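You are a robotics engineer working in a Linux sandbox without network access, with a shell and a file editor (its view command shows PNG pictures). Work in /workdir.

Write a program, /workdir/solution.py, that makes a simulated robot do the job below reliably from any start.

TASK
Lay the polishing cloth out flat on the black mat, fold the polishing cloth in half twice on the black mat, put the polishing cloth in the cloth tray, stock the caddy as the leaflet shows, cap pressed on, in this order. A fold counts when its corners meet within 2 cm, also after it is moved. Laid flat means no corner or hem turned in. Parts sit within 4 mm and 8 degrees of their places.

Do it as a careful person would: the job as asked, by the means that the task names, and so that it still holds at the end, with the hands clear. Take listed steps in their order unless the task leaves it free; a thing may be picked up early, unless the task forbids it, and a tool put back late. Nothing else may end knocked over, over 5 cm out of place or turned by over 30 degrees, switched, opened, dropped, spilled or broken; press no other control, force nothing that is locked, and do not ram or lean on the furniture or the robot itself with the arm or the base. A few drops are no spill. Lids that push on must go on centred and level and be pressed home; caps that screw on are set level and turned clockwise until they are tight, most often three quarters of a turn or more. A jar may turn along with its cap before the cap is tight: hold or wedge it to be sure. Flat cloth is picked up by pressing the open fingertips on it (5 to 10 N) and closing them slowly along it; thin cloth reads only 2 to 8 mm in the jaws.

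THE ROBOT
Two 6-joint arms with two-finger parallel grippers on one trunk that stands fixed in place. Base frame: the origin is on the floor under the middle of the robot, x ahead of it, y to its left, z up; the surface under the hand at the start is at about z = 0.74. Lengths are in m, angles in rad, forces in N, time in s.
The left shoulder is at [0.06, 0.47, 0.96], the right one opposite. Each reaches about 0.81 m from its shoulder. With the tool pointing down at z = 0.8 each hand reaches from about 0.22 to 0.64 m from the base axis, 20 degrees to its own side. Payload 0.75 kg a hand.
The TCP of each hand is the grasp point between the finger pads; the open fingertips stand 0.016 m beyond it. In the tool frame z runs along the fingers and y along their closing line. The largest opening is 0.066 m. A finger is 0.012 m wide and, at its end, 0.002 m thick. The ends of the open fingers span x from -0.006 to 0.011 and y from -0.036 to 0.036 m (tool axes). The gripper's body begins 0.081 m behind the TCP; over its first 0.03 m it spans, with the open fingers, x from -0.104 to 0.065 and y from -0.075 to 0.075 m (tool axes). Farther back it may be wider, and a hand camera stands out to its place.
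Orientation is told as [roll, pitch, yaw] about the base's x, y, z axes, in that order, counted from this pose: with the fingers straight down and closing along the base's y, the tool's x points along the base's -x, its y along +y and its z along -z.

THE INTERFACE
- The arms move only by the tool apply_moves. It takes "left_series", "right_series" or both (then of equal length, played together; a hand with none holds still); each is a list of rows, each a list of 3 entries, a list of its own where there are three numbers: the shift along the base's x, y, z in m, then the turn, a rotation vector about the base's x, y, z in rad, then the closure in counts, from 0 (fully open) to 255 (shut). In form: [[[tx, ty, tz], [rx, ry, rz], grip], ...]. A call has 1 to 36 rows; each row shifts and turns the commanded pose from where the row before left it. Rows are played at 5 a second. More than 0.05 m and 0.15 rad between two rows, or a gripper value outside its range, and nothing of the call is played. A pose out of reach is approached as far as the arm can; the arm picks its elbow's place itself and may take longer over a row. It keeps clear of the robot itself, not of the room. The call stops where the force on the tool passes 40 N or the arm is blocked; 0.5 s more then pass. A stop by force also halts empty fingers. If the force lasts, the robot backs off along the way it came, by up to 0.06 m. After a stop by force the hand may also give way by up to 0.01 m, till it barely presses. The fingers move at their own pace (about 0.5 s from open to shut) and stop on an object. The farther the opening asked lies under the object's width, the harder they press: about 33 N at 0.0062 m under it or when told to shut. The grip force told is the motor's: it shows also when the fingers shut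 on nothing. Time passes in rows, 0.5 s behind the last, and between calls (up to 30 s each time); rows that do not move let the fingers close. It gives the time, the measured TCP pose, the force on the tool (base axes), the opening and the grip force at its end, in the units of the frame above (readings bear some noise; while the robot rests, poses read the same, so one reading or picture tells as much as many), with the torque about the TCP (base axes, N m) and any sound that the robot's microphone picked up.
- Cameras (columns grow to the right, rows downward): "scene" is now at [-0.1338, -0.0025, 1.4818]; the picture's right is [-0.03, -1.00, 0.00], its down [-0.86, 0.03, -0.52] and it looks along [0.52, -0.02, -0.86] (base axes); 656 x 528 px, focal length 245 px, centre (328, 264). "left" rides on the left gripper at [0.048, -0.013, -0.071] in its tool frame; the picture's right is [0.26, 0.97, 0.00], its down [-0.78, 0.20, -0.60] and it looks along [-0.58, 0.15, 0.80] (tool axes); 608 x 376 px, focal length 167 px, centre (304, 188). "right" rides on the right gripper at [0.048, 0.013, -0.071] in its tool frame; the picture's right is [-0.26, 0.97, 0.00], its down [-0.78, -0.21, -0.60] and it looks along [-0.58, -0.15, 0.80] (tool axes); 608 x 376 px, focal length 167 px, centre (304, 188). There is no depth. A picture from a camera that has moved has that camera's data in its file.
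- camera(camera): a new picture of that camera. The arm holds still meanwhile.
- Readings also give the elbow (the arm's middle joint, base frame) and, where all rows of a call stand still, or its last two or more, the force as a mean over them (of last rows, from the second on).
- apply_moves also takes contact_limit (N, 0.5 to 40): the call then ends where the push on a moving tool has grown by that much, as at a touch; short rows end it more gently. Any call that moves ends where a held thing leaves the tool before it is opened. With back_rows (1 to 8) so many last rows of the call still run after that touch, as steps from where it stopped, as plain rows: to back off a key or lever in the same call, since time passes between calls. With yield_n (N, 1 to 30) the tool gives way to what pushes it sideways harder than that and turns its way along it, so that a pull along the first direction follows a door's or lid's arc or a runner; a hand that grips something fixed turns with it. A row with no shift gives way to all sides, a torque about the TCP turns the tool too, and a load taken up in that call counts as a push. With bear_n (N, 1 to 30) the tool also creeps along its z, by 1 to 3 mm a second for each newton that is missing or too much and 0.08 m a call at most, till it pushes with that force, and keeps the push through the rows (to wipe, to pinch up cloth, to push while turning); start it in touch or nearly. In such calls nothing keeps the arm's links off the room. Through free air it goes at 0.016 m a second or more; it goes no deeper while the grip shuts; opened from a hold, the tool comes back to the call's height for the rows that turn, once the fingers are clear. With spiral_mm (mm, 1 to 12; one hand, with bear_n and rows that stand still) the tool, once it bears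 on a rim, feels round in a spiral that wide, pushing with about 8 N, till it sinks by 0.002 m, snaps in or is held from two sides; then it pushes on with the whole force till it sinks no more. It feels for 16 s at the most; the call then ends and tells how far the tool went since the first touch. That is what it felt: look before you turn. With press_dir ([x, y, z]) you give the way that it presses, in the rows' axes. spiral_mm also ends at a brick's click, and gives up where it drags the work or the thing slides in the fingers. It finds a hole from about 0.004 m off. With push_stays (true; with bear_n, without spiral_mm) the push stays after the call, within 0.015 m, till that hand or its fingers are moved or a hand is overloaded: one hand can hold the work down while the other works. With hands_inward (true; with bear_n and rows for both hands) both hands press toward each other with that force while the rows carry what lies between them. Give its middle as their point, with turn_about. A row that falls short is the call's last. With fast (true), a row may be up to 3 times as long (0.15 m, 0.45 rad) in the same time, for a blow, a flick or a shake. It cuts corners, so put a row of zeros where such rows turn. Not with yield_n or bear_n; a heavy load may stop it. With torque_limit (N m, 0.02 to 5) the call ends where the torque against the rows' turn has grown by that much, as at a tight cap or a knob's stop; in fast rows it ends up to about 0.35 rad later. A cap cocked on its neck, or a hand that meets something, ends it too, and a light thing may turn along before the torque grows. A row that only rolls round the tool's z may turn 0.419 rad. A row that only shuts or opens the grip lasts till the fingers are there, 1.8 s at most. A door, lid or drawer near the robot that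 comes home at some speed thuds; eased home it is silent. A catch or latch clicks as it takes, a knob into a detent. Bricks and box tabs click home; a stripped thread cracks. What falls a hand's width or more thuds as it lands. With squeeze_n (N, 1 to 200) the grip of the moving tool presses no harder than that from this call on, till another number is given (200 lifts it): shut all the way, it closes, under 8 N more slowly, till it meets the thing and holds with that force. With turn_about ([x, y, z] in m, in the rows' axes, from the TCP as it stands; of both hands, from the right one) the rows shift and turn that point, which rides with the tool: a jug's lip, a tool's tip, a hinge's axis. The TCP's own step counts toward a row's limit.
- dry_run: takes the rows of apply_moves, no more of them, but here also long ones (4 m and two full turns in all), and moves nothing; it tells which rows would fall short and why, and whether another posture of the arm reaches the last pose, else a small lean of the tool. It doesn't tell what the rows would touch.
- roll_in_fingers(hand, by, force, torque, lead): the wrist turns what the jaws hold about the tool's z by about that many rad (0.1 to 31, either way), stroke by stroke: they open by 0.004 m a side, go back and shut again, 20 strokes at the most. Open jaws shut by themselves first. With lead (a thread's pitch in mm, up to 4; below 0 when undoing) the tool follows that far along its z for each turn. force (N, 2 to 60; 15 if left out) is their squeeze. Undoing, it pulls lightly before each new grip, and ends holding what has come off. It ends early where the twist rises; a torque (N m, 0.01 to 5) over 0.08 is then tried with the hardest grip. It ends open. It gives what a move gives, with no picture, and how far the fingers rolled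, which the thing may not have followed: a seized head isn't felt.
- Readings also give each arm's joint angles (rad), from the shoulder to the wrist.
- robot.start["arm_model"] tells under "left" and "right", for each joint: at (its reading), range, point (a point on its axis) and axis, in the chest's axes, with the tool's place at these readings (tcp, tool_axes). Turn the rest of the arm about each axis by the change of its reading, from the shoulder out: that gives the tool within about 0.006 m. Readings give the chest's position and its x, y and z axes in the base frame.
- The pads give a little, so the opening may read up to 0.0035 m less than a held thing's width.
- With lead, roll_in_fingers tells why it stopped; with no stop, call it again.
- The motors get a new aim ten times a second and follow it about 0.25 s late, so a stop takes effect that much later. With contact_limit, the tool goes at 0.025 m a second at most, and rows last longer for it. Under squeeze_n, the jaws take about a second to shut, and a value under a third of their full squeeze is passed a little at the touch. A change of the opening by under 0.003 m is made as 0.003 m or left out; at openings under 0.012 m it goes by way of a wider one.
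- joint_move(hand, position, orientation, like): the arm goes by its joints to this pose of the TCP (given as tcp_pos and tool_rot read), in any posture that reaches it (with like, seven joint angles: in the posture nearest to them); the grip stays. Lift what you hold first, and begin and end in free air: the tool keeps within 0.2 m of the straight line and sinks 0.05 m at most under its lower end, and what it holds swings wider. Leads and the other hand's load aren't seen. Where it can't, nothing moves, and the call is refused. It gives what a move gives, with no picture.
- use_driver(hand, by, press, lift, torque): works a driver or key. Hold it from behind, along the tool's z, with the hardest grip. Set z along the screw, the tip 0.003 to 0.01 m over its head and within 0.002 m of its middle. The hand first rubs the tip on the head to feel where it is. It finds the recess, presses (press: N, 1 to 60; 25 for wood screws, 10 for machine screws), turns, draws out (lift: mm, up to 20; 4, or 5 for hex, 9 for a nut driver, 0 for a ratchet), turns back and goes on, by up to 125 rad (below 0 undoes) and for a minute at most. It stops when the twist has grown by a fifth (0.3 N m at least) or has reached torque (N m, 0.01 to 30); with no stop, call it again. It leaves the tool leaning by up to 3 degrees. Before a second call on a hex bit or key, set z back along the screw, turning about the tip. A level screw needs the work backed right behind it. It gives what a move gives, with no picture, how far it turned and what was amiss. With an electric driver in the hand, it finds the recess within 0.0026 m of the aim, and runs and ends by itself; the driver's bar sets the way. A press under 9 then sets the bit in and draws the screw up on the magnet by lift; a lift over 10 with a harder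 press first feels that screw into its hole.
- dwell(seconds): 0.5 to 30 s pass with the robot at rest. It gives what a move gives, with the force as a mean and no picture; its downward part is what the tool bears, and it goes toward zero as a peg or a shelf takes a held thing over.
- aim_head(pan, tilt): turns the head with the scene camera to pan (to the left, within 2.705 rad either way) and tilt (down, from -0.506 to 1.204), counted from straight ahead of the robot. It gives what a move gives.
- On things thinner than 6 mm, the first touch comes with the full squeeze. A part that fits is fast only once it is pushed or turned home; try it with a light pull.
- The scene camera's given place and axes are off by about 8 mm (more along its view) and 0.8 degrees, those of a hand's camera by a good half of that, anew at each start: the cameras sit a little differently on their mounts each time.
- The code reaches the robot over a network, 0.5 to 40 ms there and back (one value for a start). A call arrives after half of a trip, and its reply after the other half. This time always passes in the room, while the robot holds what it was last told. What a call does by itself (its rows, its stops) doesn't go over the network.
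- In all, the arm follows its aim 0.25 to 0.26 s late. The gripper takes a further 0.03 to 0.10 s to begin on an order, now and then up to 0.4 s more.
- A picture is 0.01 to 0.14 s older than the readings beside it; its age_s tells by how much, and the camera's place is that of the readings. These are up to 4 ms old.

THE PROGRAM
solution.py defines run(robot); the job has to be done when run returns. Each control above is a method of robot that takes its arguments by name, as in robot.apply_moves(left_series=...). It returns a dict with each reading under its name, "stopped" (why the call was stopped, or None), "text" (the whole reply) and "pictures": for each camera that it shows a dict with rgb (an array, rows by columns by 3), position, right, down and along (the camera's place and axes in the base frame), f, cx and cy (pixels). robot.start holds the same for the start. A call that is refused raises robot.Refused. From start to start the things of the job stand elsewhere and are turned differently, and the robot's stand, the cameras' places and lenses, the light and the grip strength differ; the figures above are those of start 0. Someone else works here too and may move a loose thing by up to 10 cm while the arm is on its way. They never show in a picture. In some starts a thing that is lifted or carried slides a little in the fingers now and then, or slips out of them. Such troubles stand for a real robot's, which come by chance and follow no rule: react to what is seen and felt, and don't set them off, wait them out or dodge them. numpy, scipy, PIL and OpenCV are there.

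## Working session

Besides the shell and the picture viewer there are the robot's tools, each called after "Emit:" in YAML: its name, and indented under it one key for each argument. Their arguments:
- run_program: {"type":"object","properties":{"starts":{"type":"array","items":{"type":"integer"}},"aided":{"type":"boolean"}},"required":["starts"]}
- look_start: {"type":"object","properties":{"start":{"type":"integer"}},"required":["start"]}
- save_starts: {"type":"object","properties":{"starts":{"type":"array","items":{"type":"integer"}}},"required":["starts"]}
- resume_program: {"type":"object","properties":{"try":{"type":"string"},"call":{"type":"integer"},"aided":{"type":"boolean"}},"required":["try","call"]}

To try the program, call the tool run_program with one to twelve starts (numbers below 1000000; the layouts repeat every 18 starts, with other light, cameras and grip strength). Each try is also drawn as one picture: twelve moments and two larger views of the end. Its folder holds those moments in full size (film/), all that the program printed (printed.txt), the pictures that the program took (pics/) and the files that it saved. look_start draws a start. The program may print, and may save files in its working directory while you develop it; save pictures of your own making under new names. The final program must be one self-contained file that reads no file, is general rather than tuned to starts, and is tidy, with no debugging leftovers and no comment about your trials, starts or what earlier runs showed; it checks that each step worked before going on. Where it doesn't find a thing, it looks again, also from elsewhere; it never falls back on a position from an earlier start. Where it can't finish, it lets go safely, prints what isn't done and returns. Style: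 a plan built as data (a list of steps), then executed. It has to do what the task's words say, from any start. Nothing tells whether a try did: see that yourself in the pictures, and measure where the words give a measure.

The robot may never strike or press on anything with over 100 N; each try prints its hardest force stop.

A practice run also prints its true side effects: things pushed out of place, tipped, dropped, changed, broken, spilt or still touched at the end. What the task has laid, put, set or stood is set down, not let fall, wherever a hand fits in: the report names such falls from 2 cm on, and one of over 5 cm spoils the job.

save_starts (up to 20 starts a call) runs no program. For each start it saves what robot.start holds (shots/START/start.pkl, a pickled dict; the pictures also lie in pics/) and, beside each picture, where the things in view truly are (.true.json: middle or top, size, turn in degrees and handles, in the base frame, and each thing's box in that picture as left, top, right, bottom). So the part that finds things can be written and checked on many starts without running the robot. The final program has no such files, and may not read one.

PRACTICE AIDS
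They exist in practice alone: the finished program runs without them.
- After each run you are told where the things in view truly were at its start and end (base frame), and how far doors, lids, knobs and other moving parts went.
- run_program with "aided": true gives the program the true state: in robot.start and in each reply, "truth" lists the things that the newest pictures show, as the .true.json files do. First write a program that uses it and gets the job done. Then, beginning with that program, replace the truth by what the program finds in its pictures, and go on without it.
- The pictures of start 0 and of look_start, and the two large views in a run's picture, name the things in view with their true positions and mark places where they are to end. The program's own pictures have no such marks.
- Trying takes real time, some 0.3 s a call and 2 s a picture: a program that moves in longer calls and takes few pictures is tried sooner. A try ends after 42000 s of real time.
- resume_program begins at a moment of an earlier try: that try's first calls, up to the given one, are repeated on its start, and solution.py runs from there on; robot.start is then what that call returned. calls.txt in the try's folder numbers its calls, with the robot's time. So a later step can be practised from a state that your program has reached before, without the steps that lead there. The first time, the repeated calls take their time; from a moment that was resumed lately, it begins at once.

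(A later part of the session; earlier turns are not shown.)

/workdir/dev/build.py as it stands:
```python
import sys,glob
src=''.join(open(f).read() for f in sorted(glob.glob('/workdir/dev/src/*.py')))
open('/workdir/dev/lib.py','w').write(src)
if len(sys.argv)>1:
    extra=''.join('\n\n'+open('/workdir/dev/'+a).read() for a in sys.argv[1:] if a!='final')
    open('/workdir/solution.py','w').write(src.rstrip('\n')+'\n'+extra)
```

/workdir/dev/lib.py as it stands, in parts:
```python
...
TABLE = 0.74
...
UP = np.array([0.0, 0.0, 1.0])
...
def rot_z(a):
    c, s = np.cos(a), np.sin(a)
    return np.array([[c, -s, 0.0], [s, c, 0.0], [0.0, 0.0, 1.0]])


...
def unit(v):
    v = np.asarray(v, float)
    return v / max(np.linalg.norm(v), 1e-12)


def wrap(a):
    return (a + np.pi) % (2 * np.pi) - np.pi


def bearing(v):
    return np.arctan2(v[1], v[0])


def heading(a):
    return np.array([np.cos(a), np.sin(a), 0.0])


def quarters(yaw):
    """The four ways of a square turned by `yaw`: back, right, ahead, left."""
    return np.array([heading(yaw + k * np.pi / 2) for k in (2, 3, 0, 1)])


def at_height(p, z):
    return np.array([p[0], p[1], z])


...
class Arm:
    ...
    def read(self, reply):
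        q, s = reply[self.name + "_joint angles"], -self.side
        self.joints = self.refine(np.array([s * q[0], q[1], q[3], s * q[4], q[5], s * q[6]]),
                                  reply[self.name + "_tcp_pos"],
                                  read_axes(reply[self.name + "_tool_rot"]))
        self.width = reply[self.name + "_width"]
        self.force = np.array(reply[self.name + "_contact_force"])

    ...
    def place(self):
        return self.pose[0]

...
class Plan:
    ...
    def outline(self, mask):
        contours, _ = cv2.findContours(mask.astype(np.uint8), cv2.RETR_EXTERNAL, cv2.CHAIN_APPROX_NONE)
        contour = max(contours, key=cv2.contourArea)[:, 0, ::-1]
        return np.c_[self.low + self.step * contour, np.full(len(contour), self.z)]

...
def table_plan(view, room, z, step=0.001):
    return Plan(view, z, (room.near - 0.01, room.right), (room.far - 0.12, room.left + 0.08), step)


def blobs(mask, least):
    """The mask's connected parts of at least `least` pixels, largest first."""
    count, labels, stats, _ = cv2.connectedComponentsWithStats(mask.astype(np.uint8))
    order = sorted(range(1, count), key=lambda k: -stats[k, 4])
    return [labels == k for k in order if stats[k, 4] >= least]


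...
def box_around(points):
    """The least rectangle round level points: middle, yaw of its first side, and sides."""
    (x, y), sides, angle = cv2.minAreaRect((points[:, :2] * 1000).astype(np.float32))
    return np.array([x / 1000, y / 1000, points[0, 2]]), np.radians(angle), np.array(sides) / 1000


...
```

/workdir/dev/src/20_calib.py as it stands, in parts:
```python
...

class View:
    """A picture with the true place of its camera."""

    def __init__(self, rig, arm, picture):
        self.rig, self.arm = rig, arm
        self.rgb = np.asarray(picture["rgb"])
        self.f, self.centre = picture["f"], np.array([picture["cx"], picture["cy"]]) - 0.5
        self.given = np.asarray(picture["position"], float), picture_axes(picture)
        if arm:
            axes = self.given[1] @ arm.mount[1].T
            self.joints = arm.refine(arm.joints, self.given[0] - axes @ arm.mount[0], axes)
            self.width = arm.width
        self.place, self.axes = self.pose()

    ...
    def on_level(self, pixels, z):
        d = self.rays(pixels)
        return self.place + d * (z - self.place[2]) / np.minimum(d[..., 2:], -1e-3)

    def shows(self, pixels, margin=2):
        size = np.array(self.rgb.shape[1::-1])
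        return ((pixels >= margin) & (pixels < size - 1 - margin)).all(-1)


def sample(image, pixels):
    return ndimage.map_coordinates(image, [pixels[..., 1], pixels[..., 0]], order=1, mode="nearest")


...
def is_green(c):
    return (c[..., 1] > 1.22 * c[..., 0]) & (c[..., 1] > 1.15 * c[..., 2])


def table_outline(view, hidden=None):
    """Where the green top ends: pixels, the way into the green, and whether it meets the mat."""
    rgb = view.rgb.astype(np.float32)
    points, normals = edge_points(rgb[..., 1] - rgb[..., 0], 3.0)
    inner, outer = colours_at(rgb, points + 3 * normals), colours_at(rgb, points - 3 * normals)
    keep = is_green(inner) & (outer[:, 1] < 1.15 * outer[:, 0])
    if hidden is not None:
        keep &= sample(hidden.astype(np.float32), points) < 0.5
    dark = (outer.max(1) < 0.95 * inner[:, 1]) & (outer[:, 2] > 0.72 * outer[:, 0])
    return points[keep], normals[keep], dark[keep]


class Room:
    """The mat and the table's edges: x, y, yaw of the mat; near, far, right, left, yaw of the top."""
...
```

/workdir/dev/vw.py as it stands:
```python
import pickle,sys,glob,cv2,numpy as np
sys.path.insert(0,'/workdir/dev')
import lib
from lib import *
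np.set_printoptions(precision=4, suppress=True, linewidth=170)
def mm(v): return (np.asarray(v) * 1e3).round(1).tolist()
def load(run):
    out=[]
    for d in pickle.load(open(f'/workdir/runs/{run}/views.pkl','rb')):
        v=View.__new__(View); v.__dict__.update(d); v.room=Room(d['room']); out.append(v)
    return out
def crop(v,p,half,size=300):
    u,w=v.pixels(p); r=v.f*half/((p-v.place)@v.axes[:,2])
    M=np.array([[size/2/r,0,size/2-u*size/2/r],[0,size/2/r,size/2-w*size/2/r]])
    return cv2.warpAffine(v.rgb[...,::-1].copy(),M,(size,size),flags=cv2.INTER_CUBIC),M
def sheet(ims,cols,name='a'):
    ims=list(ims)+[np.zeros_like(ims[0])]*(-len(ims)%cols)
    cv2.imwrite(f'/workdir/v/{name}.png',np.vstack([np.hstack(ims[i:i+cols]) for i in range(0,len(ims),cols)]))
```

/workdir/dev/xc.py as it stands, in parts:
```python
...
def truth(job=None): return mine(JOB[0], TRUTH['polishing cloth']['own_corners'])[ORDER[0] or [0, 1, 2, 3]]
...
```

View /workdir/v/a.png

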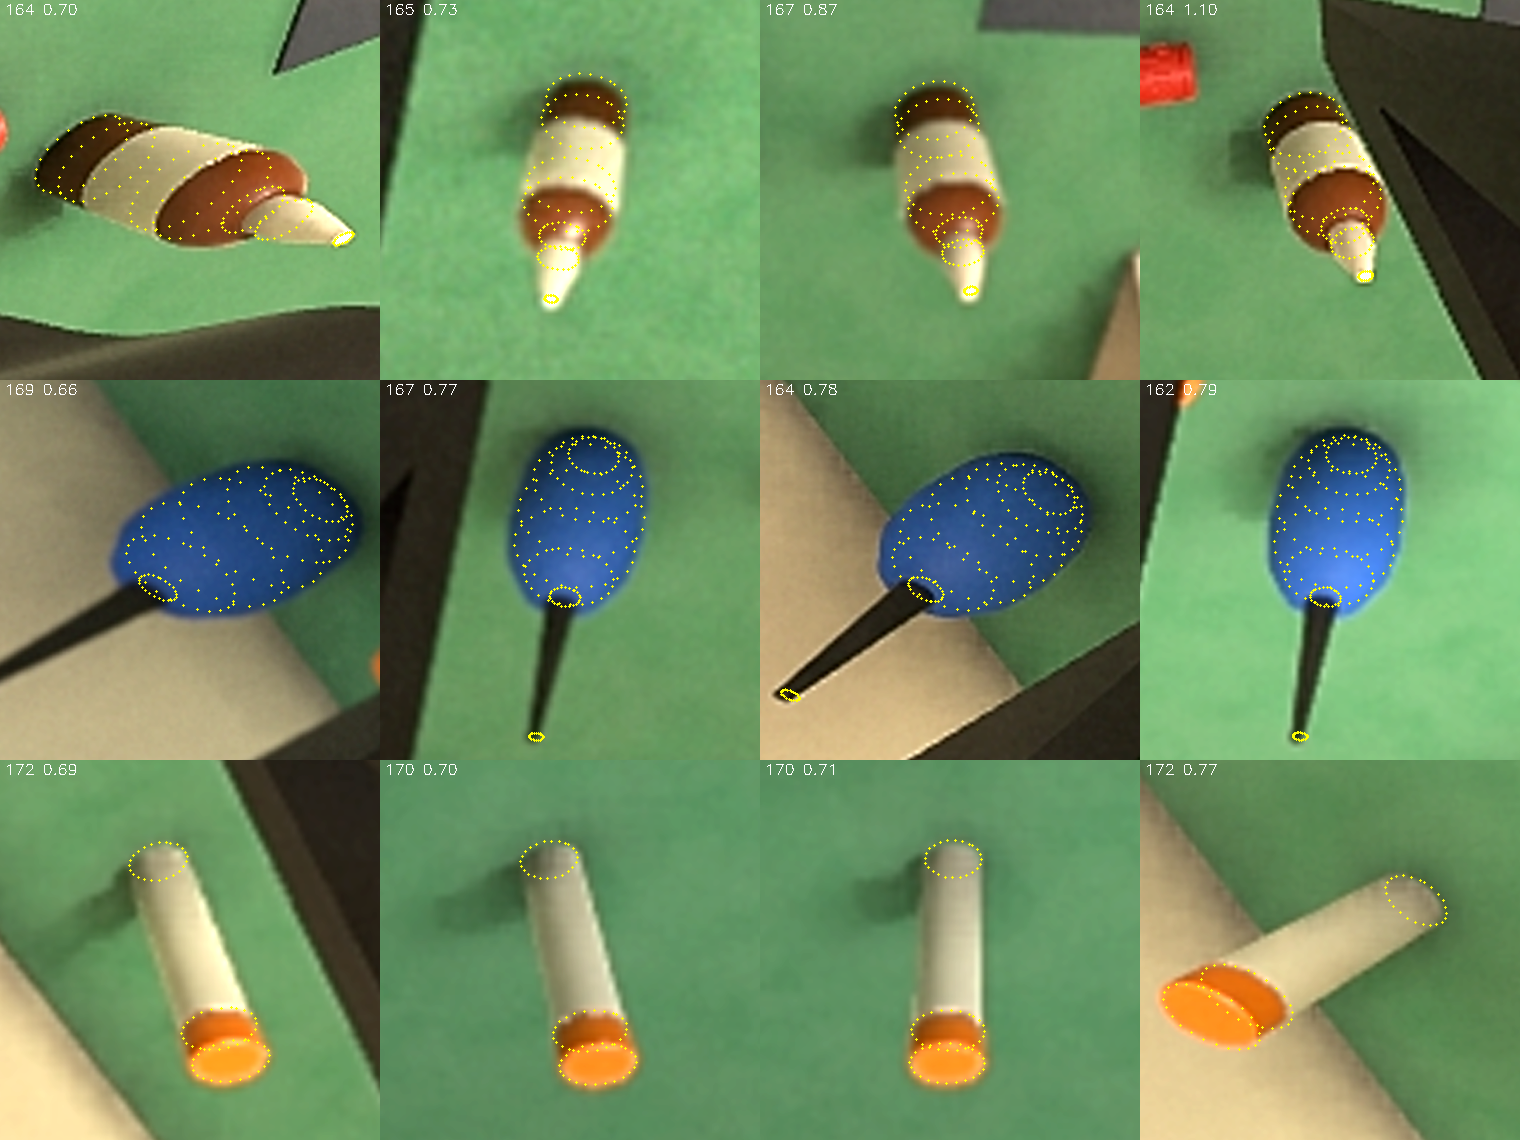

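```bash
cd /workdir; cat > dev/src/50_things.py <<'E'
# ---------------------------------------------------------------- the caddy and its parts

def is_blue(c):
    return (c[..., 2] > 1.22 * c[..., 1]) & (c[..., 2] > 1.8 * c[..., 0]) & (c[..., 2] > 28)


def is_red(c):
    return (c[..., 1] < 0.42 * c[..., 0]) & (c[..., 0] > 50)


def is_amber(c):
    """Brown and orange, which differ only in brightness."""
    r, g, b = c[..., 0], c[..., 1], c[..., 2]
    return (g > 0.34 * r) & (g < 0.72 * r) & (b < 0.62 * g) & (r > 24)


def is_pale(c):
    r, g, b = c[..., 0], c[..., 1], c[..., 2]
    return (b > 0.52 * r) & (b < 0.97 * r) & (g > 0.76 * r) & (g < 1.16 * r) & (r > 55)


def is_dark(c):
    return c.max(-1) < 70


@dataclass(frozen=True)
class Kind:
    """A round thing: rows of height, radius and the colour up to the next row; the rows of
    the mark that it is found by; and where and how hard it is gripped."""
    name: str
    profile: tuple
    mark: slice = None
    grip_height: float = 0.0
    squeeze: float = 0.0

    @property
    def height(self):
        return self.profile[-1][0]

    @property
    def radius(self):
        return max(row[1] for row in self.profile)

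    def slices(self, step):
        """Heights and radii at even steps."""
        heights = np.linspace(0.0, self.height, int(self.height / step) + 2)
        return heights, np.interp(heights, *list(zip(*self.profile))[:2])


BOTTLE = Kind("dropper bottle", ((0.0, 0.015, is_amber), (0.016, 0.015, is_pale), (0.044, 0.015, is_amber),
                                 (0.050, 0.0145, is_amber), (0.058, 0.008, is_amber), (0.062, 0.007, is_pale),
                                 (0.080, 0.002, is_pale)), slice(2, 6), 0.042, 12.0)
BLOWER = Kind("dust blower", ((0.0, 0.014, is_blue), (0.008, 0.0195, is_blue), (0.020, 0.0225, is_blue),
                              (0.034, 0.023, is_blue), (0.050, 0.0205, is_blue), (0.062, 0.015, is_blue),
                              (0.070, 0.008, is_blue), (0.071, 0.0045, is_dark), (0.115, 0.002, is_dark)),
              slice(0, 7), 0.036, 12.0)
TUBE = Kind("swab tube", ((0.0, 0.011, is_pale), (0.069, 0.011, is_pale), (0.070, 0.0115, is_amber),
                          (0.081, 0.0115, is_amber)), slice(2, 4), 0.066, 12.0)
CAP = Kind("dropper cap", ((0.0, 0.01, is_red), (0.024, 0.0095, is_red)), slice(0, 2), 0.013, 200.0)
KINDS = BOTTLE, CAP, BLOWER, TUBE
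CAP_SEAT = 0.058
CADDY_SIDES = np.array([0.16, 0.07])
WELL_FLOOR = 0.005
WELL_RIM = 0.032
WELL_WALL = 0.0035
# Place along the caddy and inner radius.
WELLS = {BOTTLE: (-0.0525, 0.0165), BLOWER: (0.005, 0.0245), TUBE: (0.060, 0.0125)}
ROUND = np.array([heading(a) for a in np.linspace(0, 2 * np.pi, 24, endpoint=False)])


@dataclass
class Part:
    """A round thing's place: the middle of its foot, and the way to its top."""
    kind: Kind
    foot: np.ndarray
    axis: np.ndarray

    @classmethod
    def resting(cls, kind, middle, floor, yaw=None):
        """Standing, or lying toward `yaw`, with its mark's middle above `middle`."""
        if yaw is None:
            return cls(kind, at_height(middle, floor), UP)
        height = np.mean([row[0] for row in kind.profile[kind.mark]])
        return cls(kind, at_height(middle, floor + kind.radius) - height * heading(yaw), heading(yaw))

    @property
    def upright(self):
        return self.axis[2] > 0.9

    def at(self, height):
        return self.foot + np.multiply.outer(height, self.axis)

    def spokes(self):
        first = unit(np.cross(self.axis, [1.0, 0.0, 0.0] if self.upright else UP))
        return ROUND @ np.array([first, np.cross(self.axis, first), self.axis])

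    def mark_points(self):
        return np.concatenate([self.at(h) + r * self.spokes() for h, r, _ in self.kind.profile[self.kind.mark]])

    def balls(self):
        heights, radii = self.kind.slices(0.01)
        return self.at(np.clip(heights, radii / 2, self.kind.height - radii / 2)), radii

    def gaps(self, points):
        """How far the points lie from the part."""
        heights, radii = self.kind.slices(0.004)
        along = (points - self.foot) @ self.axis
        out = np.linalg.norm(points - self.at(along), axis=1)
        return np.hypot(along[:, None] - heights, np.maximum(out[:, None] - radii, 0.0)).min(1)

    def likeness(self, view, above=0.0):
        """The share of its visible skin that has the right colour in the picture."""
        rows = self.kind.profile + ((self.kind.height, 0.0, None),)
        spokes, hits, weights = self.spokes(), [], []
        for (h0, r0, colour), (h1, r1, _) in zip(rows, rows[1:]):
            normals = (h1 - h0) * spokes + (r0 - r1) * self.axis
            for share in (0.2, 0.5, 0.8):
                h, r = h0 + share * (h1 - h0), r0 + share * (r1 - r0)
                points = self.at(h) + r * spokes
                facing = normals @ unit(view.place - self.at(h))
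                shown = (facing > 0.3 * np.linalg.norm(normals[0])) & (h >= above)
                hits.append(colour(view.colours(points[shown])))
                weights.append(r * facing[shown])
        return float(np.concatenate(hits) @ np.concatenate(weights) / np.concatenate(weights).sum())


def mark_reach(view, blob, colour):
    """How far a coloured blob reaches in the picture toward all sides, finer than a pixel."""
    near = cv2.dilate(blob.astype(np.uint8), np.ones((3, 3))) > 0
    pixels = (np.argwhere(near)[:, None, ::-1] + np.mgrid[-1:2, -1:2].reshape(2, -1).T / 3).reshape(-1, 2)
    inside = pixels[colour(np.stack([sample(view.smooth[..., k], pixels) for k in range(3)], -1))]
    return (inside @ ROUND[:, :2].T).max(0, initial=-np.inf)


def fit_mark(view, reach, placed, guess):
    """Varies the numbers that `placed` turns into a part till its mark covers the blob."""
    def miss(numbers):
        model = (view.pixels(placed(numbers[1:]).mark_points()) @ ROUND[:, :2].T).max(0)
        return np.r_[model + numbers[0] - reach, 3 * numbers[0]]
    fit = least_squares(miss, np.r_[0.0, guess], loss="cauchy", f_scale=0.7, x_scale="jac", max_nfev=30)
    return placed(fit.x[1:]), float(np.median(np.abs(fit.fun)))


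def find_part(view, kind, floor_at, allowed):
    """The likeliest part of a kind in a picture, standing or lying at an allowed place, or None."""
    mark = kind.profile[kind.mark]
    colour, height, best = mark[0][2], np.mean([row[0] for row in mark]), (0.55, None)
    for blob in blobs(colour(view.smooth), 8)[:25]:
        pixel, guesses = np.argwhere(blob).mean(0)[::-1], []
        for yaw in [None, *np.arange(0.0, 6.2, np.pi / 6)]:
            middle = view.on_level(pixel, TABLE + (height if yaw is None else kind.radius))
            if allowed(middle):
                floor = floor_at(middle)
                part = Part.resting(kind, middle, floor, yaw)
                area = cv2.contourArea(cv2.convexHull(view.pixels(part.mark_points()).astype(np.float32)))
                if 0.3 < blob.sum() / area < 1.7:
                    guesses.append((part.likeness(view) + 0.1 * part.upright, floor, middle, yaw))
        for _, floor, middle, yaw in sorted(guesses, key=lambda guess: -guess[0])[:7 if kind is CAP else 2]:
            part, miss = fit_mark(view, mark_reach(view, blob, colour),
                                  lambda n: Part.resting(kind, n, floor, *n[2:]),
                                  middle[:2] if yaw is None else np.r_[middle[:2], yaw])
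            miss *= np.linalg.norm(part.foot - view.place) / view.f
            best = max(best, (part.likeness(view) - miss / 0.006, part), key=lambda b: b[0])
    return best[1]


@dataclass
class Caddy:
    """The middle of the caddy's underside, and the way from the bottle's well to the tube's."""
    middle: np.ndarray
    yaw: float

    def seat(self, kind):
        """A part in its place."""
        if kind is CAP:
            return Part(CAP, self.seat(BOTTLE).at(CAP_SEAT), UP)
        return Part(kind, self.middle + WELLS[kind][0] * heading(self.yaw) + WELL_FLOOR * UP, UP)

    def wells(self):
        return [Part(Kind("well", ((0.0, inner + WELL_WALL), (WELL_RIM, inner + WELL_WALL))),
                     self.middle + along * heading(self.yaw), UP) for along, inner in WELLS.values()]


def caddy_edges(weights):
    """The plate's outline and the wells' inner rims: points, ways to the bright side, weights."""
    points, ways, shares = [], [], []
    for way in quarters(0.0):
        side = np.cross(UP, way)
        for s in np.linspace(-0.45, 0.45, 12):
            points.append(np.r_[(way / 2 + s * side)[:2] * CADDY_SIDES, WELL_FLOOR / 2])
            ways.append(-way)
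            shares.append(weights[0])
    for (along, inner), weight in zip(WELLS.values(), weights[1:]):
        points += list([along, 0.0, WELL_RIM] + inner * ROUND)
        ways += list(ROUND)
        shares += [weight] * len(ROUND)
    return np.array(points), np.array(ways), np.array(shares) / sum(shares)


def fit_caddy(view, rough, floor, well=None):
    """The caddy near a rough place, and how well its edges show. The rim of `well` counts most."""
    light = np.log(view.smooth[..., 0] + 8.0)

    def scores(poses, reach, weights):
        points, ways, shares = caddy_edges(weights)
        turns = np.array([rot_z(pose[2]) for pose in poses])
        origins = np.c_[poses[:, :2], np.full(len(poses), floor)][:, None]
        bright, dim = (sample(light, view.pixels(origins + (points + side * reach * ways) @ turns.transpose(0, 2, 1)))
                       for side in (1, -1))
        return np.tanh((bright - dim) / 0.4) @ shares

    def grid(pose, steps, counts):
        return pose + np.array(list(itertools.product(*(step * np.arange(-n, n + 1) for step, n in zip(steps, counts)))))

    fits, even = [], (1, 1, 1, 1)
    for yaw in (rough.yaw, rough.yaw + np.pi):
        pose = np.r_[rough.middle[:2], yaw]
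        for step, count, reach in ((0.004, 6, 0.004), (0.0015, 3, 0.002), (0.0005, 3, 0.0012)):
            poses = grid(pose, (step, step, 15 * step), (count,) * 3)
            found = scores(poses, reach, even)
            pose = poses[found.argmax()]
        fits.append((found.max(), pose))
    score, pose = max(fits, key=lambda fit: fit[0])
    if well:
        poses = grid(pose, (0.00025, 0.00025, 0.0), (6, 6, 0))
        pose = poses[scores(poses, 0.001, [0.1] + [1.0 if kind is well else 0.1 for kind in WELLS]).argmax()]
    return Caddy(at_height(pose, floor), pose[2]), float(score)


def rough_caddy(view, room):
    """The caddy in the head's picture, whichever way round."""
    plan = table_plan(view, room, TABLE + 0.014, 0.002)
    white = ndimage.binary_fill_holes(ndimage.binary_closing(is_pale(plan.rgb) | is_blue(plan.rgb), iterations=3))
    best = (1.0, None)
    for part in blobs(ndimage.binary_opening(white & (plan.places[..., 1] < room.left), iterations=5), 1500):
        middle, yaw, sides = box_around(plan.outline(part))
        miss = np.abs(np.sort(sides)[::-1] - CADDY_SIDES - 0.008).max() / 0.045
        best = min(best, (miss, Caddy(at_height(middle, TABLE), yaw + np.pi / 2 * (sides[1] > sides[0]))),
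                   key=lambda b: b[0])
    return best[1]


E
python3 - <<'E'
import re
p='/workdir/dev/src/20_calib.py'; s=open(p).read()
s=s.replace('''        self.rgb = np.asarray(picture["rgb"])
''','''        self.rgb = np.asarray(picture["rgb"])
        self.smooth = cv2.GaussianBlur(self.rgb.astype(np.float32), (0, 0), 0.6)
''')
s=s.replace('''    def shows(self''','''    def colours(self, points):
        pixels = self.pixels(points)
        return np.stack([sample(self.smooth[..., k], pixels) for k in range(3)], -1)

    def shows(self''')
open(p,'w').write(s)
p='/workdir/dev/vw.py'; s=open(p).read()
s=s.replace("v.room=Room(d['room']);","v.room=Room(d['room']); v.smooth=cv2.GaussianBlur(v.rgb.astype(np.float32),(0,0),.6);")
open(p,'w').write(s)
E
python3 dev/build.py; cat > dev/p2.py <<'E'
import sys,time; sys.path.insert(0,'/workdir/dev')
from vw import *
S=(162,163,164,165,167,168,169,170,171,172,174,179)
def allowed(p): return .22<p[0]<.87 and -.647<p[1]<.54 and not (p[0]>.72 and p[1]>-.2)
def show(part,t):
    if part is None: return 'None'
    d=part.at(part.kind.height/2)-t['mine']
    return '%5.1f %5.1f%s'%(d[0]*1e3,d[1]*1e3,'' if part.upright else ' L%3d'%((np.degrees(bearing(part.axis))-t['yaw'])%180))
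t0=time.time()
for s in S:
    V=load(f'086_start{s}'); T=V[-1].truth; o=[]
    for k in KINDS:
        own=[v for v in V if v.tag==k.name]
        o.append(' | '.join(show(find_part(v,k,lambda p:TABLE,allowed),T[k.name]) for v in [V[0]]+own))
    print(s,' || '.join(o))
print(time.time()-t0)
for s in S:
    V=load(f'086_start{s}'); t=V[0].truth['cleaning caddy']; r=rough_caddy(V[0],V[0].room)
    if r is None: print(s,'no rough'); continue
    o=[mm(r.middle-t['mine'])[:2],round((np.degrees(r.yaw)-t['yaw']+90)%180-90)]
    for v in [v for v in V if v.arm=='left'][:3]:
        c,sc=fit_caddy(v,r,TABLE); o+=['|',mm(c.middle-t['mine'])[:2],round(np.degrees(wrap(c.yaw-np.radians(t['yaw']))),1),round(sc,2)]
    print(s,*o)
print(time.time()-t0)
E
python3 dev/p2.py
```

```text
162 None |   2.5   0.4 ||  -1.0  -1.4 L 91 |   0.5  -0.4 L 92 || -10.9   4.0 L111 |   0.7  -0.2 ||   1.2  -2.1 |   0.8  -0.6
163   3.4  -2.8 |   3.0  -0.2 ||   1.5  -0.3 L 89 |   1.7   0.3 L 91 ||   2.7  -2.0 |   1.5   0.1 ||   1.4  -1.8 |   0.7  -0.7
164   2.1  -1.8 |   2.2   0.3 ||   0.3  -1.8 L 85 |   0.0  -1.3 L 89 ||  -9.3   6.2 L 65 |  -0.9  -0.4 ||   1.3  -2.5 |   0.6  -1.0
165   1.9  -2.4 |   3.2   0.8 || None |  -0.2   0.0 L 90 ||  24.7 -26.8 L  3 |  -1.0   0.1 ||   1.3  -2.4 |   0.5  -0.4
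167   2.1  -1.8 |   3.1  -0.0 ||  -0.1  -0.9 L 25 |   0.4  -0.6 L 92 ||   0.8  -1.5 |  -0.7  -0.1 ||   0.5  -1.9 |   0.7  -0.6
168   2.8  -2.8 |   3.3  -0.4 || None |   0.6   0.4 L 89 || -10.1   8.4 L 15 |   0.1   0.4 ||   0.8  -0.5 |   0.7   0.2
169 None |   4.7  -0.4 || None |   2.1  -0.5 L 91 ||   0.8  -0.7 |   0.8  -0.1 ||   0.7  -1.4 |   1.4  -0.8
170 None |   2.2   0.1 || None |   0.9  -0.4 L 91 ||   0.5  -1.6 |   0.2   0.6 ||   1.7  -2.1 |   0.4   0.1
171   2.2  -1.3 |   2.1   1.0 || None |   1.1  -0.7 L 90 ||  31.6 -23.5 L 82 |   0.1  -0.3 ||  96.6 -88.3 L 75 |   1.2  -0.8
172   2.4  -2.4 |   1.6  -0.2 || None |  -0.2  -0.7 L 90 || -11.0   9.2 L156 |  -0.6  -0.1 ||   2.0  -3.1 |  -0.3  -0.6
174   3.6  -3.7 |   1.7  -0.8 || None |   0.9  -0.8 L 91 ||   1.9  -1.9 |  -0.2   0.3 ||   3.8  -3.5 |  -0.1   0.0
179   2.5  -2.5 |   2.2   0.1 ||  -0.0  -1.0 L 89 |   0.1  -0.5 L 89 ||   0.4  -0.2 |  -0.3   0.7 ||   0.5  -2.4 |  -0.9  -0.5
11.45063328742981
162 [0.7, -3.5] -3 | [0.7, 1.5] 0.9 0.67 | [0.2, 1.5] 0.9 0.44 | [0.2, 0.5] 0.5 0.66
163 [1.3, 0.2] 8 | [-0.7, 1.2] -0.7 0.4 | [0.3, 1.2] 0.1 0.53 | [0.3, 2.2] 0.6 0.6
164 no rough
165 [25.4, 0.9] 18 | [0.9, 1.9] -0.1 0.36 | [0.4, 1.4] -0.6 0.45 | [0.9, 1.9] -0.1 0.54
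167 [6.4, -1.0] -8 | [0.4, -1.0] 0.2 0.34 | [-0.1, -1.5] 0.2 0.61 | [-0.1, -0.5] 0.2 0.55
168 [2.0, 3.9] 0 | [-1.0, 0.4] 0.1 0.52 | [-2.0, 0.4] 0.1 0.63 | [-1.0, 0.9] 0.5 0.41
169 [8.3, -1.4] -10 | [0.8, -0.4] -0.5 0.35 | [1.3, -0.4] -0.5 0.48 | [0.8, 0.1] -0.1 0.53
170 [2.9, 1.9] 0 | [-0.1, -1.1] 0.6 0.6 | [-0.6, -0.6] 0.6 0.68 | [-0.6, -0.6] 0.6 0.37
171 [2.1, 3.2] -1 | [0.6, 0.2] -0.1 0.47 | [-0.4, 0.7] -0.1 0.61 | [1.6, 1.2] -0.1 0.51
172 no rough
174 [-0.3, -1.2] 0 | [1.2, 0.8] 0.0 0.64 | [0.7, 0.3] 0.5 0.57 | [0.7, 1.3] 0.5 0.42
179 no rough
15.099124193191528
```

```bash
cd /workdir; cat > dev/p3.py <<'E'
import sys,time; sys.path.insert(0,'/workdir/dev')
from vw import *
S=(162,163,164,165,167,168,169,170,171,172,174,179)
ALL=[v for s in S for v in load(f'086_start{s}') if v.arm!='left']
for k in (BOTTLE,BLOWER,TUBE):
    data=[]; col=k.profile[k.mark][0][2]
    for v in ALL:
        if k.name not in v.truth: continue
        part=Part(k,at_height(v.truth[k.name]['mine'],.74),UP); px=v.pixels(part.mark_points())
        if not v.shows(px,4).all() or part.likeness(v)<.6: continue
        m=np.zeros(v.rgb.shape[:2],np.uint8); cv2.fillConvexPoly(m,cv2.convexHull(px.astype(np.int32)),1)
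        b=max(blobs(col(v.smooth),4),key=lambda b:(b&(m>0)).sum())
        if .5<b.sum()/m.sum()<1.5: data.append((v,part.foot,mark_reach(v,b,col)))
    rows=np.array([r[:2] for r in k.profile[k.mark]])
    def res(x):
        kk=Kind('',tuple((h,r,None) for h,r in x[2:].reshape(-1,2)),slice(0,None))
        return np.r_[np.concatenate([(v.pixels(Part(kk,f,UP).mark_points())@ROUND[:,:2].T).max(0)+x[0 if v.arm else 1]-r for v,f,r in data]),(x[2:]-rows.ravel())*1500]
    fit=least_squares(res,np.r_[0,0,rows.ravel()],loss='soft_l1',x_scale='jac')
    print(k.name,len(data),sum(not d[0].arm for d in data),'dil',fit.x[:2],mm(fit.x[2:].reshape(-1,2)),'rms',np.median(np.abs(fit.fun)))
ims=[]
for s in (162,165,168,169,170,171,172,174,179,164):
    v=load(f'086_start{s}')[0]; T=load(f'086_start{s}')[-1].truth
    for n,h in (('dropper cap',.04),('dropper bottle',.06),('cleaning caddy',.12)):
        im,M=crop(v,T[n]['mine'],h,150); c=im[...,::-1].astype(np.float32); c=cv2.GaussianBlur(c,(0,0),.6*M[0,0])
        m=np.dstack([is_pale(c),is_amber(c),is_red(c)]).astype(np.uint8)*255; ims.append(np.vstack([im,m]))
sheet([ims[i*3+j] for j in range(3) for i in range(10)],10)
E
python3 dev/p3.py
```

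```text
dropper bottle 28 0 dil [ -1.1283 661.3223] [[53.1, 15.5], [48.4, 15.9], [58.0, 8.0], [61.9, 7.5]] rms 0.4101102369641225
dust blower 46 12 dil [-1.1284 -0.8063] [[0.2, 13.8], [7.5, 21.5], [19.7, 24.5], [34.2, 24.8], [53.0, 22.3], [64.3, 15.7], [70.1, 8.2]] rms 0.33213319054718227
swab tube 41 12 dil [-0.5171 -0.3737] [[70.7, 11.4], [81.8, 11.8]] rms 0.33615407500114713
```

View /workdir/v/a.png

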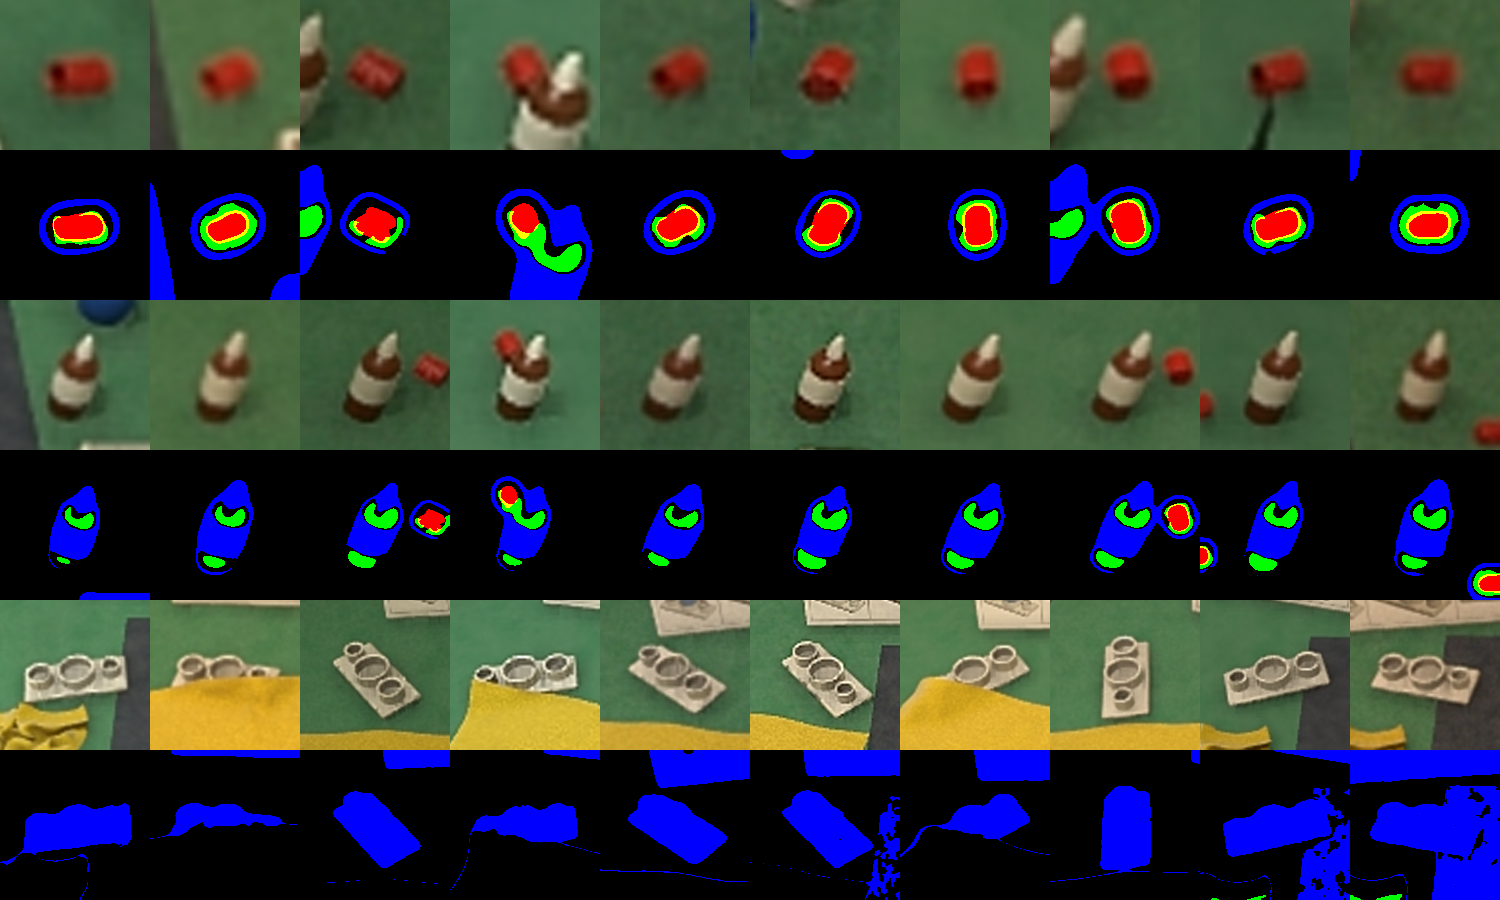

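```bash
cd /workdir; python3 - <<'E'
p='/workdir/dev/src/20_calib.py'; s=open(p).read()
s=s.replace('''        self.smooth = cv2.GaussianBlur(self.rgb.astype(np.float32), (0, 0), 0.6)
''','''        self.balanced = balance(self.rgb)
''').replace("sample(self.smooth[..., k], pixels)","sample(self.balanced[..., k], pixels)")
s=s.replace('''def table_outline(''','''def balance(rgb):
    """The picture freed of its colour cast and some grain, by the green of the table."""
    smooth = cv2.GaussianBlur(rgb.astype(np.float32), (0, 0), 0.45)
    green = smooth[is_green(smooth) & (smooth[..., 1] > 45)]
    return smooth * (TABLE_GREEN / np.median(green, 0) if len(green) > 2000 else 1.0)


def table_outline(''')
s=s.replace('''class View:''','''TABLE_GREEN = np.array([66.0, 100.0, 64.0], np.float32)


class View:''')
open(p,'w').write(s)
p='/workdir/dev/vw.py'; s=open(p).read()
s=s.replace("v.smooth=cv2.GaussianBlur(v.rgb.astype(np.float32),(0,0),.6);","v.balanced=balance(v.rgb);")
open(p,'w').write(s)
p='/workdir/dev/src/50_things.py'; s=open(p).read()
s=s.replace("view.smooth","view.balanced")
a=s.index("def mark_reach"); b=s.index("def fit_mark")
s=s[:a]+'''def mark_reach(view, blob, colour):
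    """How far a coloured blob reaches in the picture toward all sides, finer than a pixel."""
    tint = view.balanced @ ([0.0, -1.1, 1.0] if colour is is_blue else [1.0, -1.25, 0.0])
    near = cv2.dilate(blob.astype(np.uint8), np.ones((5, 5))) > 0
    pixels = (np.argwhere(near)[:, None, ::-1] + np.mgrid[-1:2, -1:2].reshape(2, -1).T / 3).reshape(-1, 2)
    return (pixels[sample(tint, pixels) > 0.3 * np.median(tint[blob])] @ ROUND[:, :2].T).max(0)


'''+s[b:]
s=s.replace("(b > 0.52 * r) & (b < 0.97 * r) & (g > 0.76 * r) & (g < 1.16 * r) & (r > 55)","(b > 0.52 * r) & (b < 0.97 * r) & (g > 0.76 * r) & (g < 1.16 * r) & (r > 85)")
s=s.replace("blobs(colour(view.balanced), 8)","blobs(colour(view.balanced), 5)")
s=s.replace("(part.likeness(view) - miss / 0.006, part)","(part.likeness(view) + 0.15 * (part.upright != (kind is CAP)) - miss / 0.008, part)")
s=s.replace("0.3 < blob.sum() / area","0.2 < blob.sum() / area")
s=s.replace("is_pale(plan.rgb) | is_blue(plan.rgb)","is_pale(colours) | is_blue(colours)").replace("    white = ndimage.binary_fill_holes(ndimage.binary_closing(is_pale(colours)","    colours = view.colours(plan.places)\n    white = ndimage.binary_fill_holes(ndimage.binary_closing(is_pale(colours)")
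open(p,'w').write(s)
E
python3 dev/build.py; sed -i 's/v.smooth/v.balanced/; s/part.likeness(v)<.6/part.likeness(v)<.45/; s/\.5<b.sum/.3<b.sum/; s/^ims=\[\]/sys.exit()/' dev/p3.py; python3 dev/p3.py; python3 - <<'E'
import sys; sys.path.insert(0,'/workdir/dev')
from vw import *
for s in (162,164,168,169,171,179):
    V=load(f'086_start{s}'); v=V[0]; T=V[-1].truth; c=T['swab tube']['mine']
    print(s,[w.colours(w.room.mat+[.1,.12,0]*np.ones((1,1)))[0].astype(int).tolist() for w in (V[0],V[2])],v.colours(T['cleaning caddy']['mine'][None]).astype(int),v.colours(c[None]).astype(int), [w.colours(c[None]+.01*unit(w.place-c)).astype(int) for w in V if w.tag=='swab tube'])
E
```

```text
dropper bottle 41 10 dil [-1.5789 -1.1132] [[47.9, 16.3], [53.6, 16.0], [58.0, 8.0], [61.9, 8.4]] rms 0.36589883560154135
dust blower 49 12 dil [-1.5835 -1.0094] [[0.6, 13.5], [8.1, 21.5], [19.7, 24.4], [34.2, 25.1], [53.7, 22.5], [65.6, 15.2], [70.3, 8.2]] rms 0.3543391937214935
swab tube 42 12 dil [-0.6292 -0.3656] [[70.6, 11.2], [81.9, 11.8]] rms 0.30519710653495835
162 [[61, 61, 58], [14, 12, 7]] [[151 143 117]] [[148 143 112]] [array([[144, 134, 102]])]
164 [[60, 59, 57], [30, 30, 20]] [[157 145 120]] [[156 145 115]] [array([[145, 135, 105]])]
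168 [[60, 59, 59], [22, 22, 14]] [[162 147 122]] [[157 146 116]] [array([[131, 126,  94]])]
169 [[62, 62, 58], [33, 28, 21]] [[155 144 115]] [[157 149 115]] [array([[136, 126,  96]])]
171 [[63, 64, 63], [22, 21, 13]] [[161 148 123]] [[149 142 113]] [array([[134, 129, 100]])]
179 [[61, 61, 59], [7, 6, 3]] [[165 153 125]] [[158 149 116]] [array([[137, 129,  98]])]
```

```bash
cd /workdir; python3 - <<'E'
p='/workdir/dev/src/50_things.py'; s=open(p).read()
s=s.replace("(0.044, 0.015, is_amber)","(0.047, 0.015, is_amber)").replace("(0.050, 0.0145, is_amber), (0.058, 0.008, is_amber)","(0.053, 0.0145, is_amber), (0.059, 0.008, is_amber)")
s=s.replace("(0.0, 0.014, is_blue)","(0.0, 0.012, is_blue)").replace("(0.050, 0.0205, is_blue), (0.062, 0.015, is_blue)","(0.053, 0.0205, is_blue), (0.065, 0.0135, is_blue)").replace("(0.070, 0.008, is_blue)","(0.070, 0.007, is_blue)")
s=s.replace("3 * numbers[0]]","numbers[0] + 0.5]")
open(p,'w').write(s)
E
python3 dev/build.py; python3 dev/p2.py
```

```text
162  -1.2  -0.1 |   0.7   0.3 ||  -0.7  -1.4 L 94 |   0.9  -0.8 L 92 ||   1.9  -1.6 |   0.8   0.3 ||   1.1  -2.0 |   0.8  -0.5
163   0.3  -0.6 |   0.8   0.2 ||   2.7  -0.4 L143 |   2.4   0.7 L 92 ||   2.7  -1.5 |   1.4   0.5 ||   1.6  -1.8 |   0.7  -0.4
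164  -0.5  -0.5 |   0.1   0.1 ||   1.5  -2.6 L 86 |   0.4  -1.4 L 89 ||   0.8  -2.0 |  -1.0  -0.1 ||   1.0  -3.0 |   0.6  -0.8
165  -0.3  -1.1 |   0.9   0.8 ||  -0.2  -1.7 L 33 |   0.2   0.2 L 90 ||  -1.2  -0.8 |  -1.0   0.6 ||   1.1  -2.4 |   0.5  -0.3
167  -0.9  -0.8 |   0.8  -0.3 ||   0.5  -1.2 L 90 |   0.6  -0.3 L 92 ||   0.9  -1.1 |  -0.7   0.3 ||   0.6  -1.8 |   0.7  -0.5
168   0.4  -1.2 |   1.2  -0.3 ||   1.8  -0.5 L 92 |   1.2   1.0 L 92 ||   0.7  -0.8 |  -0.0   0.8 ||   1.0  -0.6 |   0.8   0.4
169  37.4 -191.2 |   2.1  -0.5 ||   0.2  -1.2 L 88 |   2.7  -0.1 L 89 ||   1.1  -1.0 |   0.7   0.4 ||   0.9  -1.4 |   1.5  -0.8
170  -0.8  -0.7 |   0.2   0.3 ||   1.8  -2.6 L 26 |   1.1  -0.1 L 92 ||   0.3  -1.1 |   0.2   1.1 ||   1.5  -2.0 |   0.5   0.3
171  -0.4   0.0 |   0.2   0.8 ||   2.1  -2.7 L 92 |   1.4  -0.7 L 93 ||  -0.0  -1.0 |   0.0   0.1 ||   1.3  -2.2 |   1.3  -0.7
172  -0.3  -0.7 |  -0.3   0.0 ||   2.1  -1.5 L 91 |   0.2  -0.5 L 90 ||  -0.1  -1.1 |  -0.5   0.4 ||   2.0  -3.2 |  -0.2  -0.5
174   1.2  -2.0 |  -0.3  -0.4 ||   4.1  -2.5 L 95 |   1.3  -0.7 L 91 ||   1.7  -1.4 |  -0.3   0.8 ||   3.7  -2.4 |  -0.1   0.3
179  -0.8  -0.9 |  -0.1   0.2 ||   0.8  -1.9 L 96 |   0.5  -0.1 L 90 ||   0.3   0.2 |  -0.2   1.4 ||   0.3  -2.4 |  -0.8  -0.4
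13.551592111587524
162 [2.8, 0.5] 1 | [0.8, 1.5] 1.0 0.68 | [0.3, 1.5] 0.5 0.45 | [-0.2, 1.0] 0.5 0.67
163 [1.3, 0.2] 8 | [-0.7, 1.2] -0.7 0.41 | [-0.2, 1.2] 0.1 0.53 | [0.3, 2.2] 0.1 0.61
164 [2.5, 0.3] 2 | [0.5, 1.3] 0.4 0.46 | [-0.5, 1.3] 0.4 0.58 | [0.0, 0.8] 0.8 0.63
165 [23.6, 0.5] 18 | [0.6, 2.0] -0.4 0.36 | [0.6, 1.0] -0.8 0.45 | [0.6, 1.5] -0.4 0.55
167 [5.4, -1.0] -8 | [0.4, -1.0] 0.2 0.36 | [-0.1, -1.5] 0.2 0.62 | [-0.1, -0.5] 0.2 0.57
168 [2.3, 4.6] 0 | [-0.7, 0.1] 0.2 0.53 | [-1.7, 0.6] 0.2 0.64 | [-0.7, 1.1] 0.7 0.41
169 [9.3, -0.4] -10 | [0.3, -0.4] -1.0 0.36 | [1.3, -0.4] -0.5 0.49 | [0.8, 0.1] -0.1 0.54
170 [2.5, 1.9] 0 | [-0.0, -1.1] 0.8 0.61 | [-0.5, -0.6] 0.8 0.69 | [-0.5, -0.6] 0.4 0.39
171 [2.1, 3.4] 0 | [0.6, 0.4] 0.2 0.48 | [-0.4, 0.9] -0.3 0.62 | [1.6, 1.4] 0.2 0.51
172 no rough
174 [0.9, -0.7] 0 | [0.9, 0.8] 0.0 0.65 | [0.4, 0.3] 0.5 0.58 | [0.4, 0.8] 0.5 0.43
179 [4.7, 1.5] 1 | [1.2, -0.0] 0.1 0.65 | [0.7, -1.0] 0.6 0.48 | [1.2, -0.5] 0.6 0.65
18.96580457687378
```

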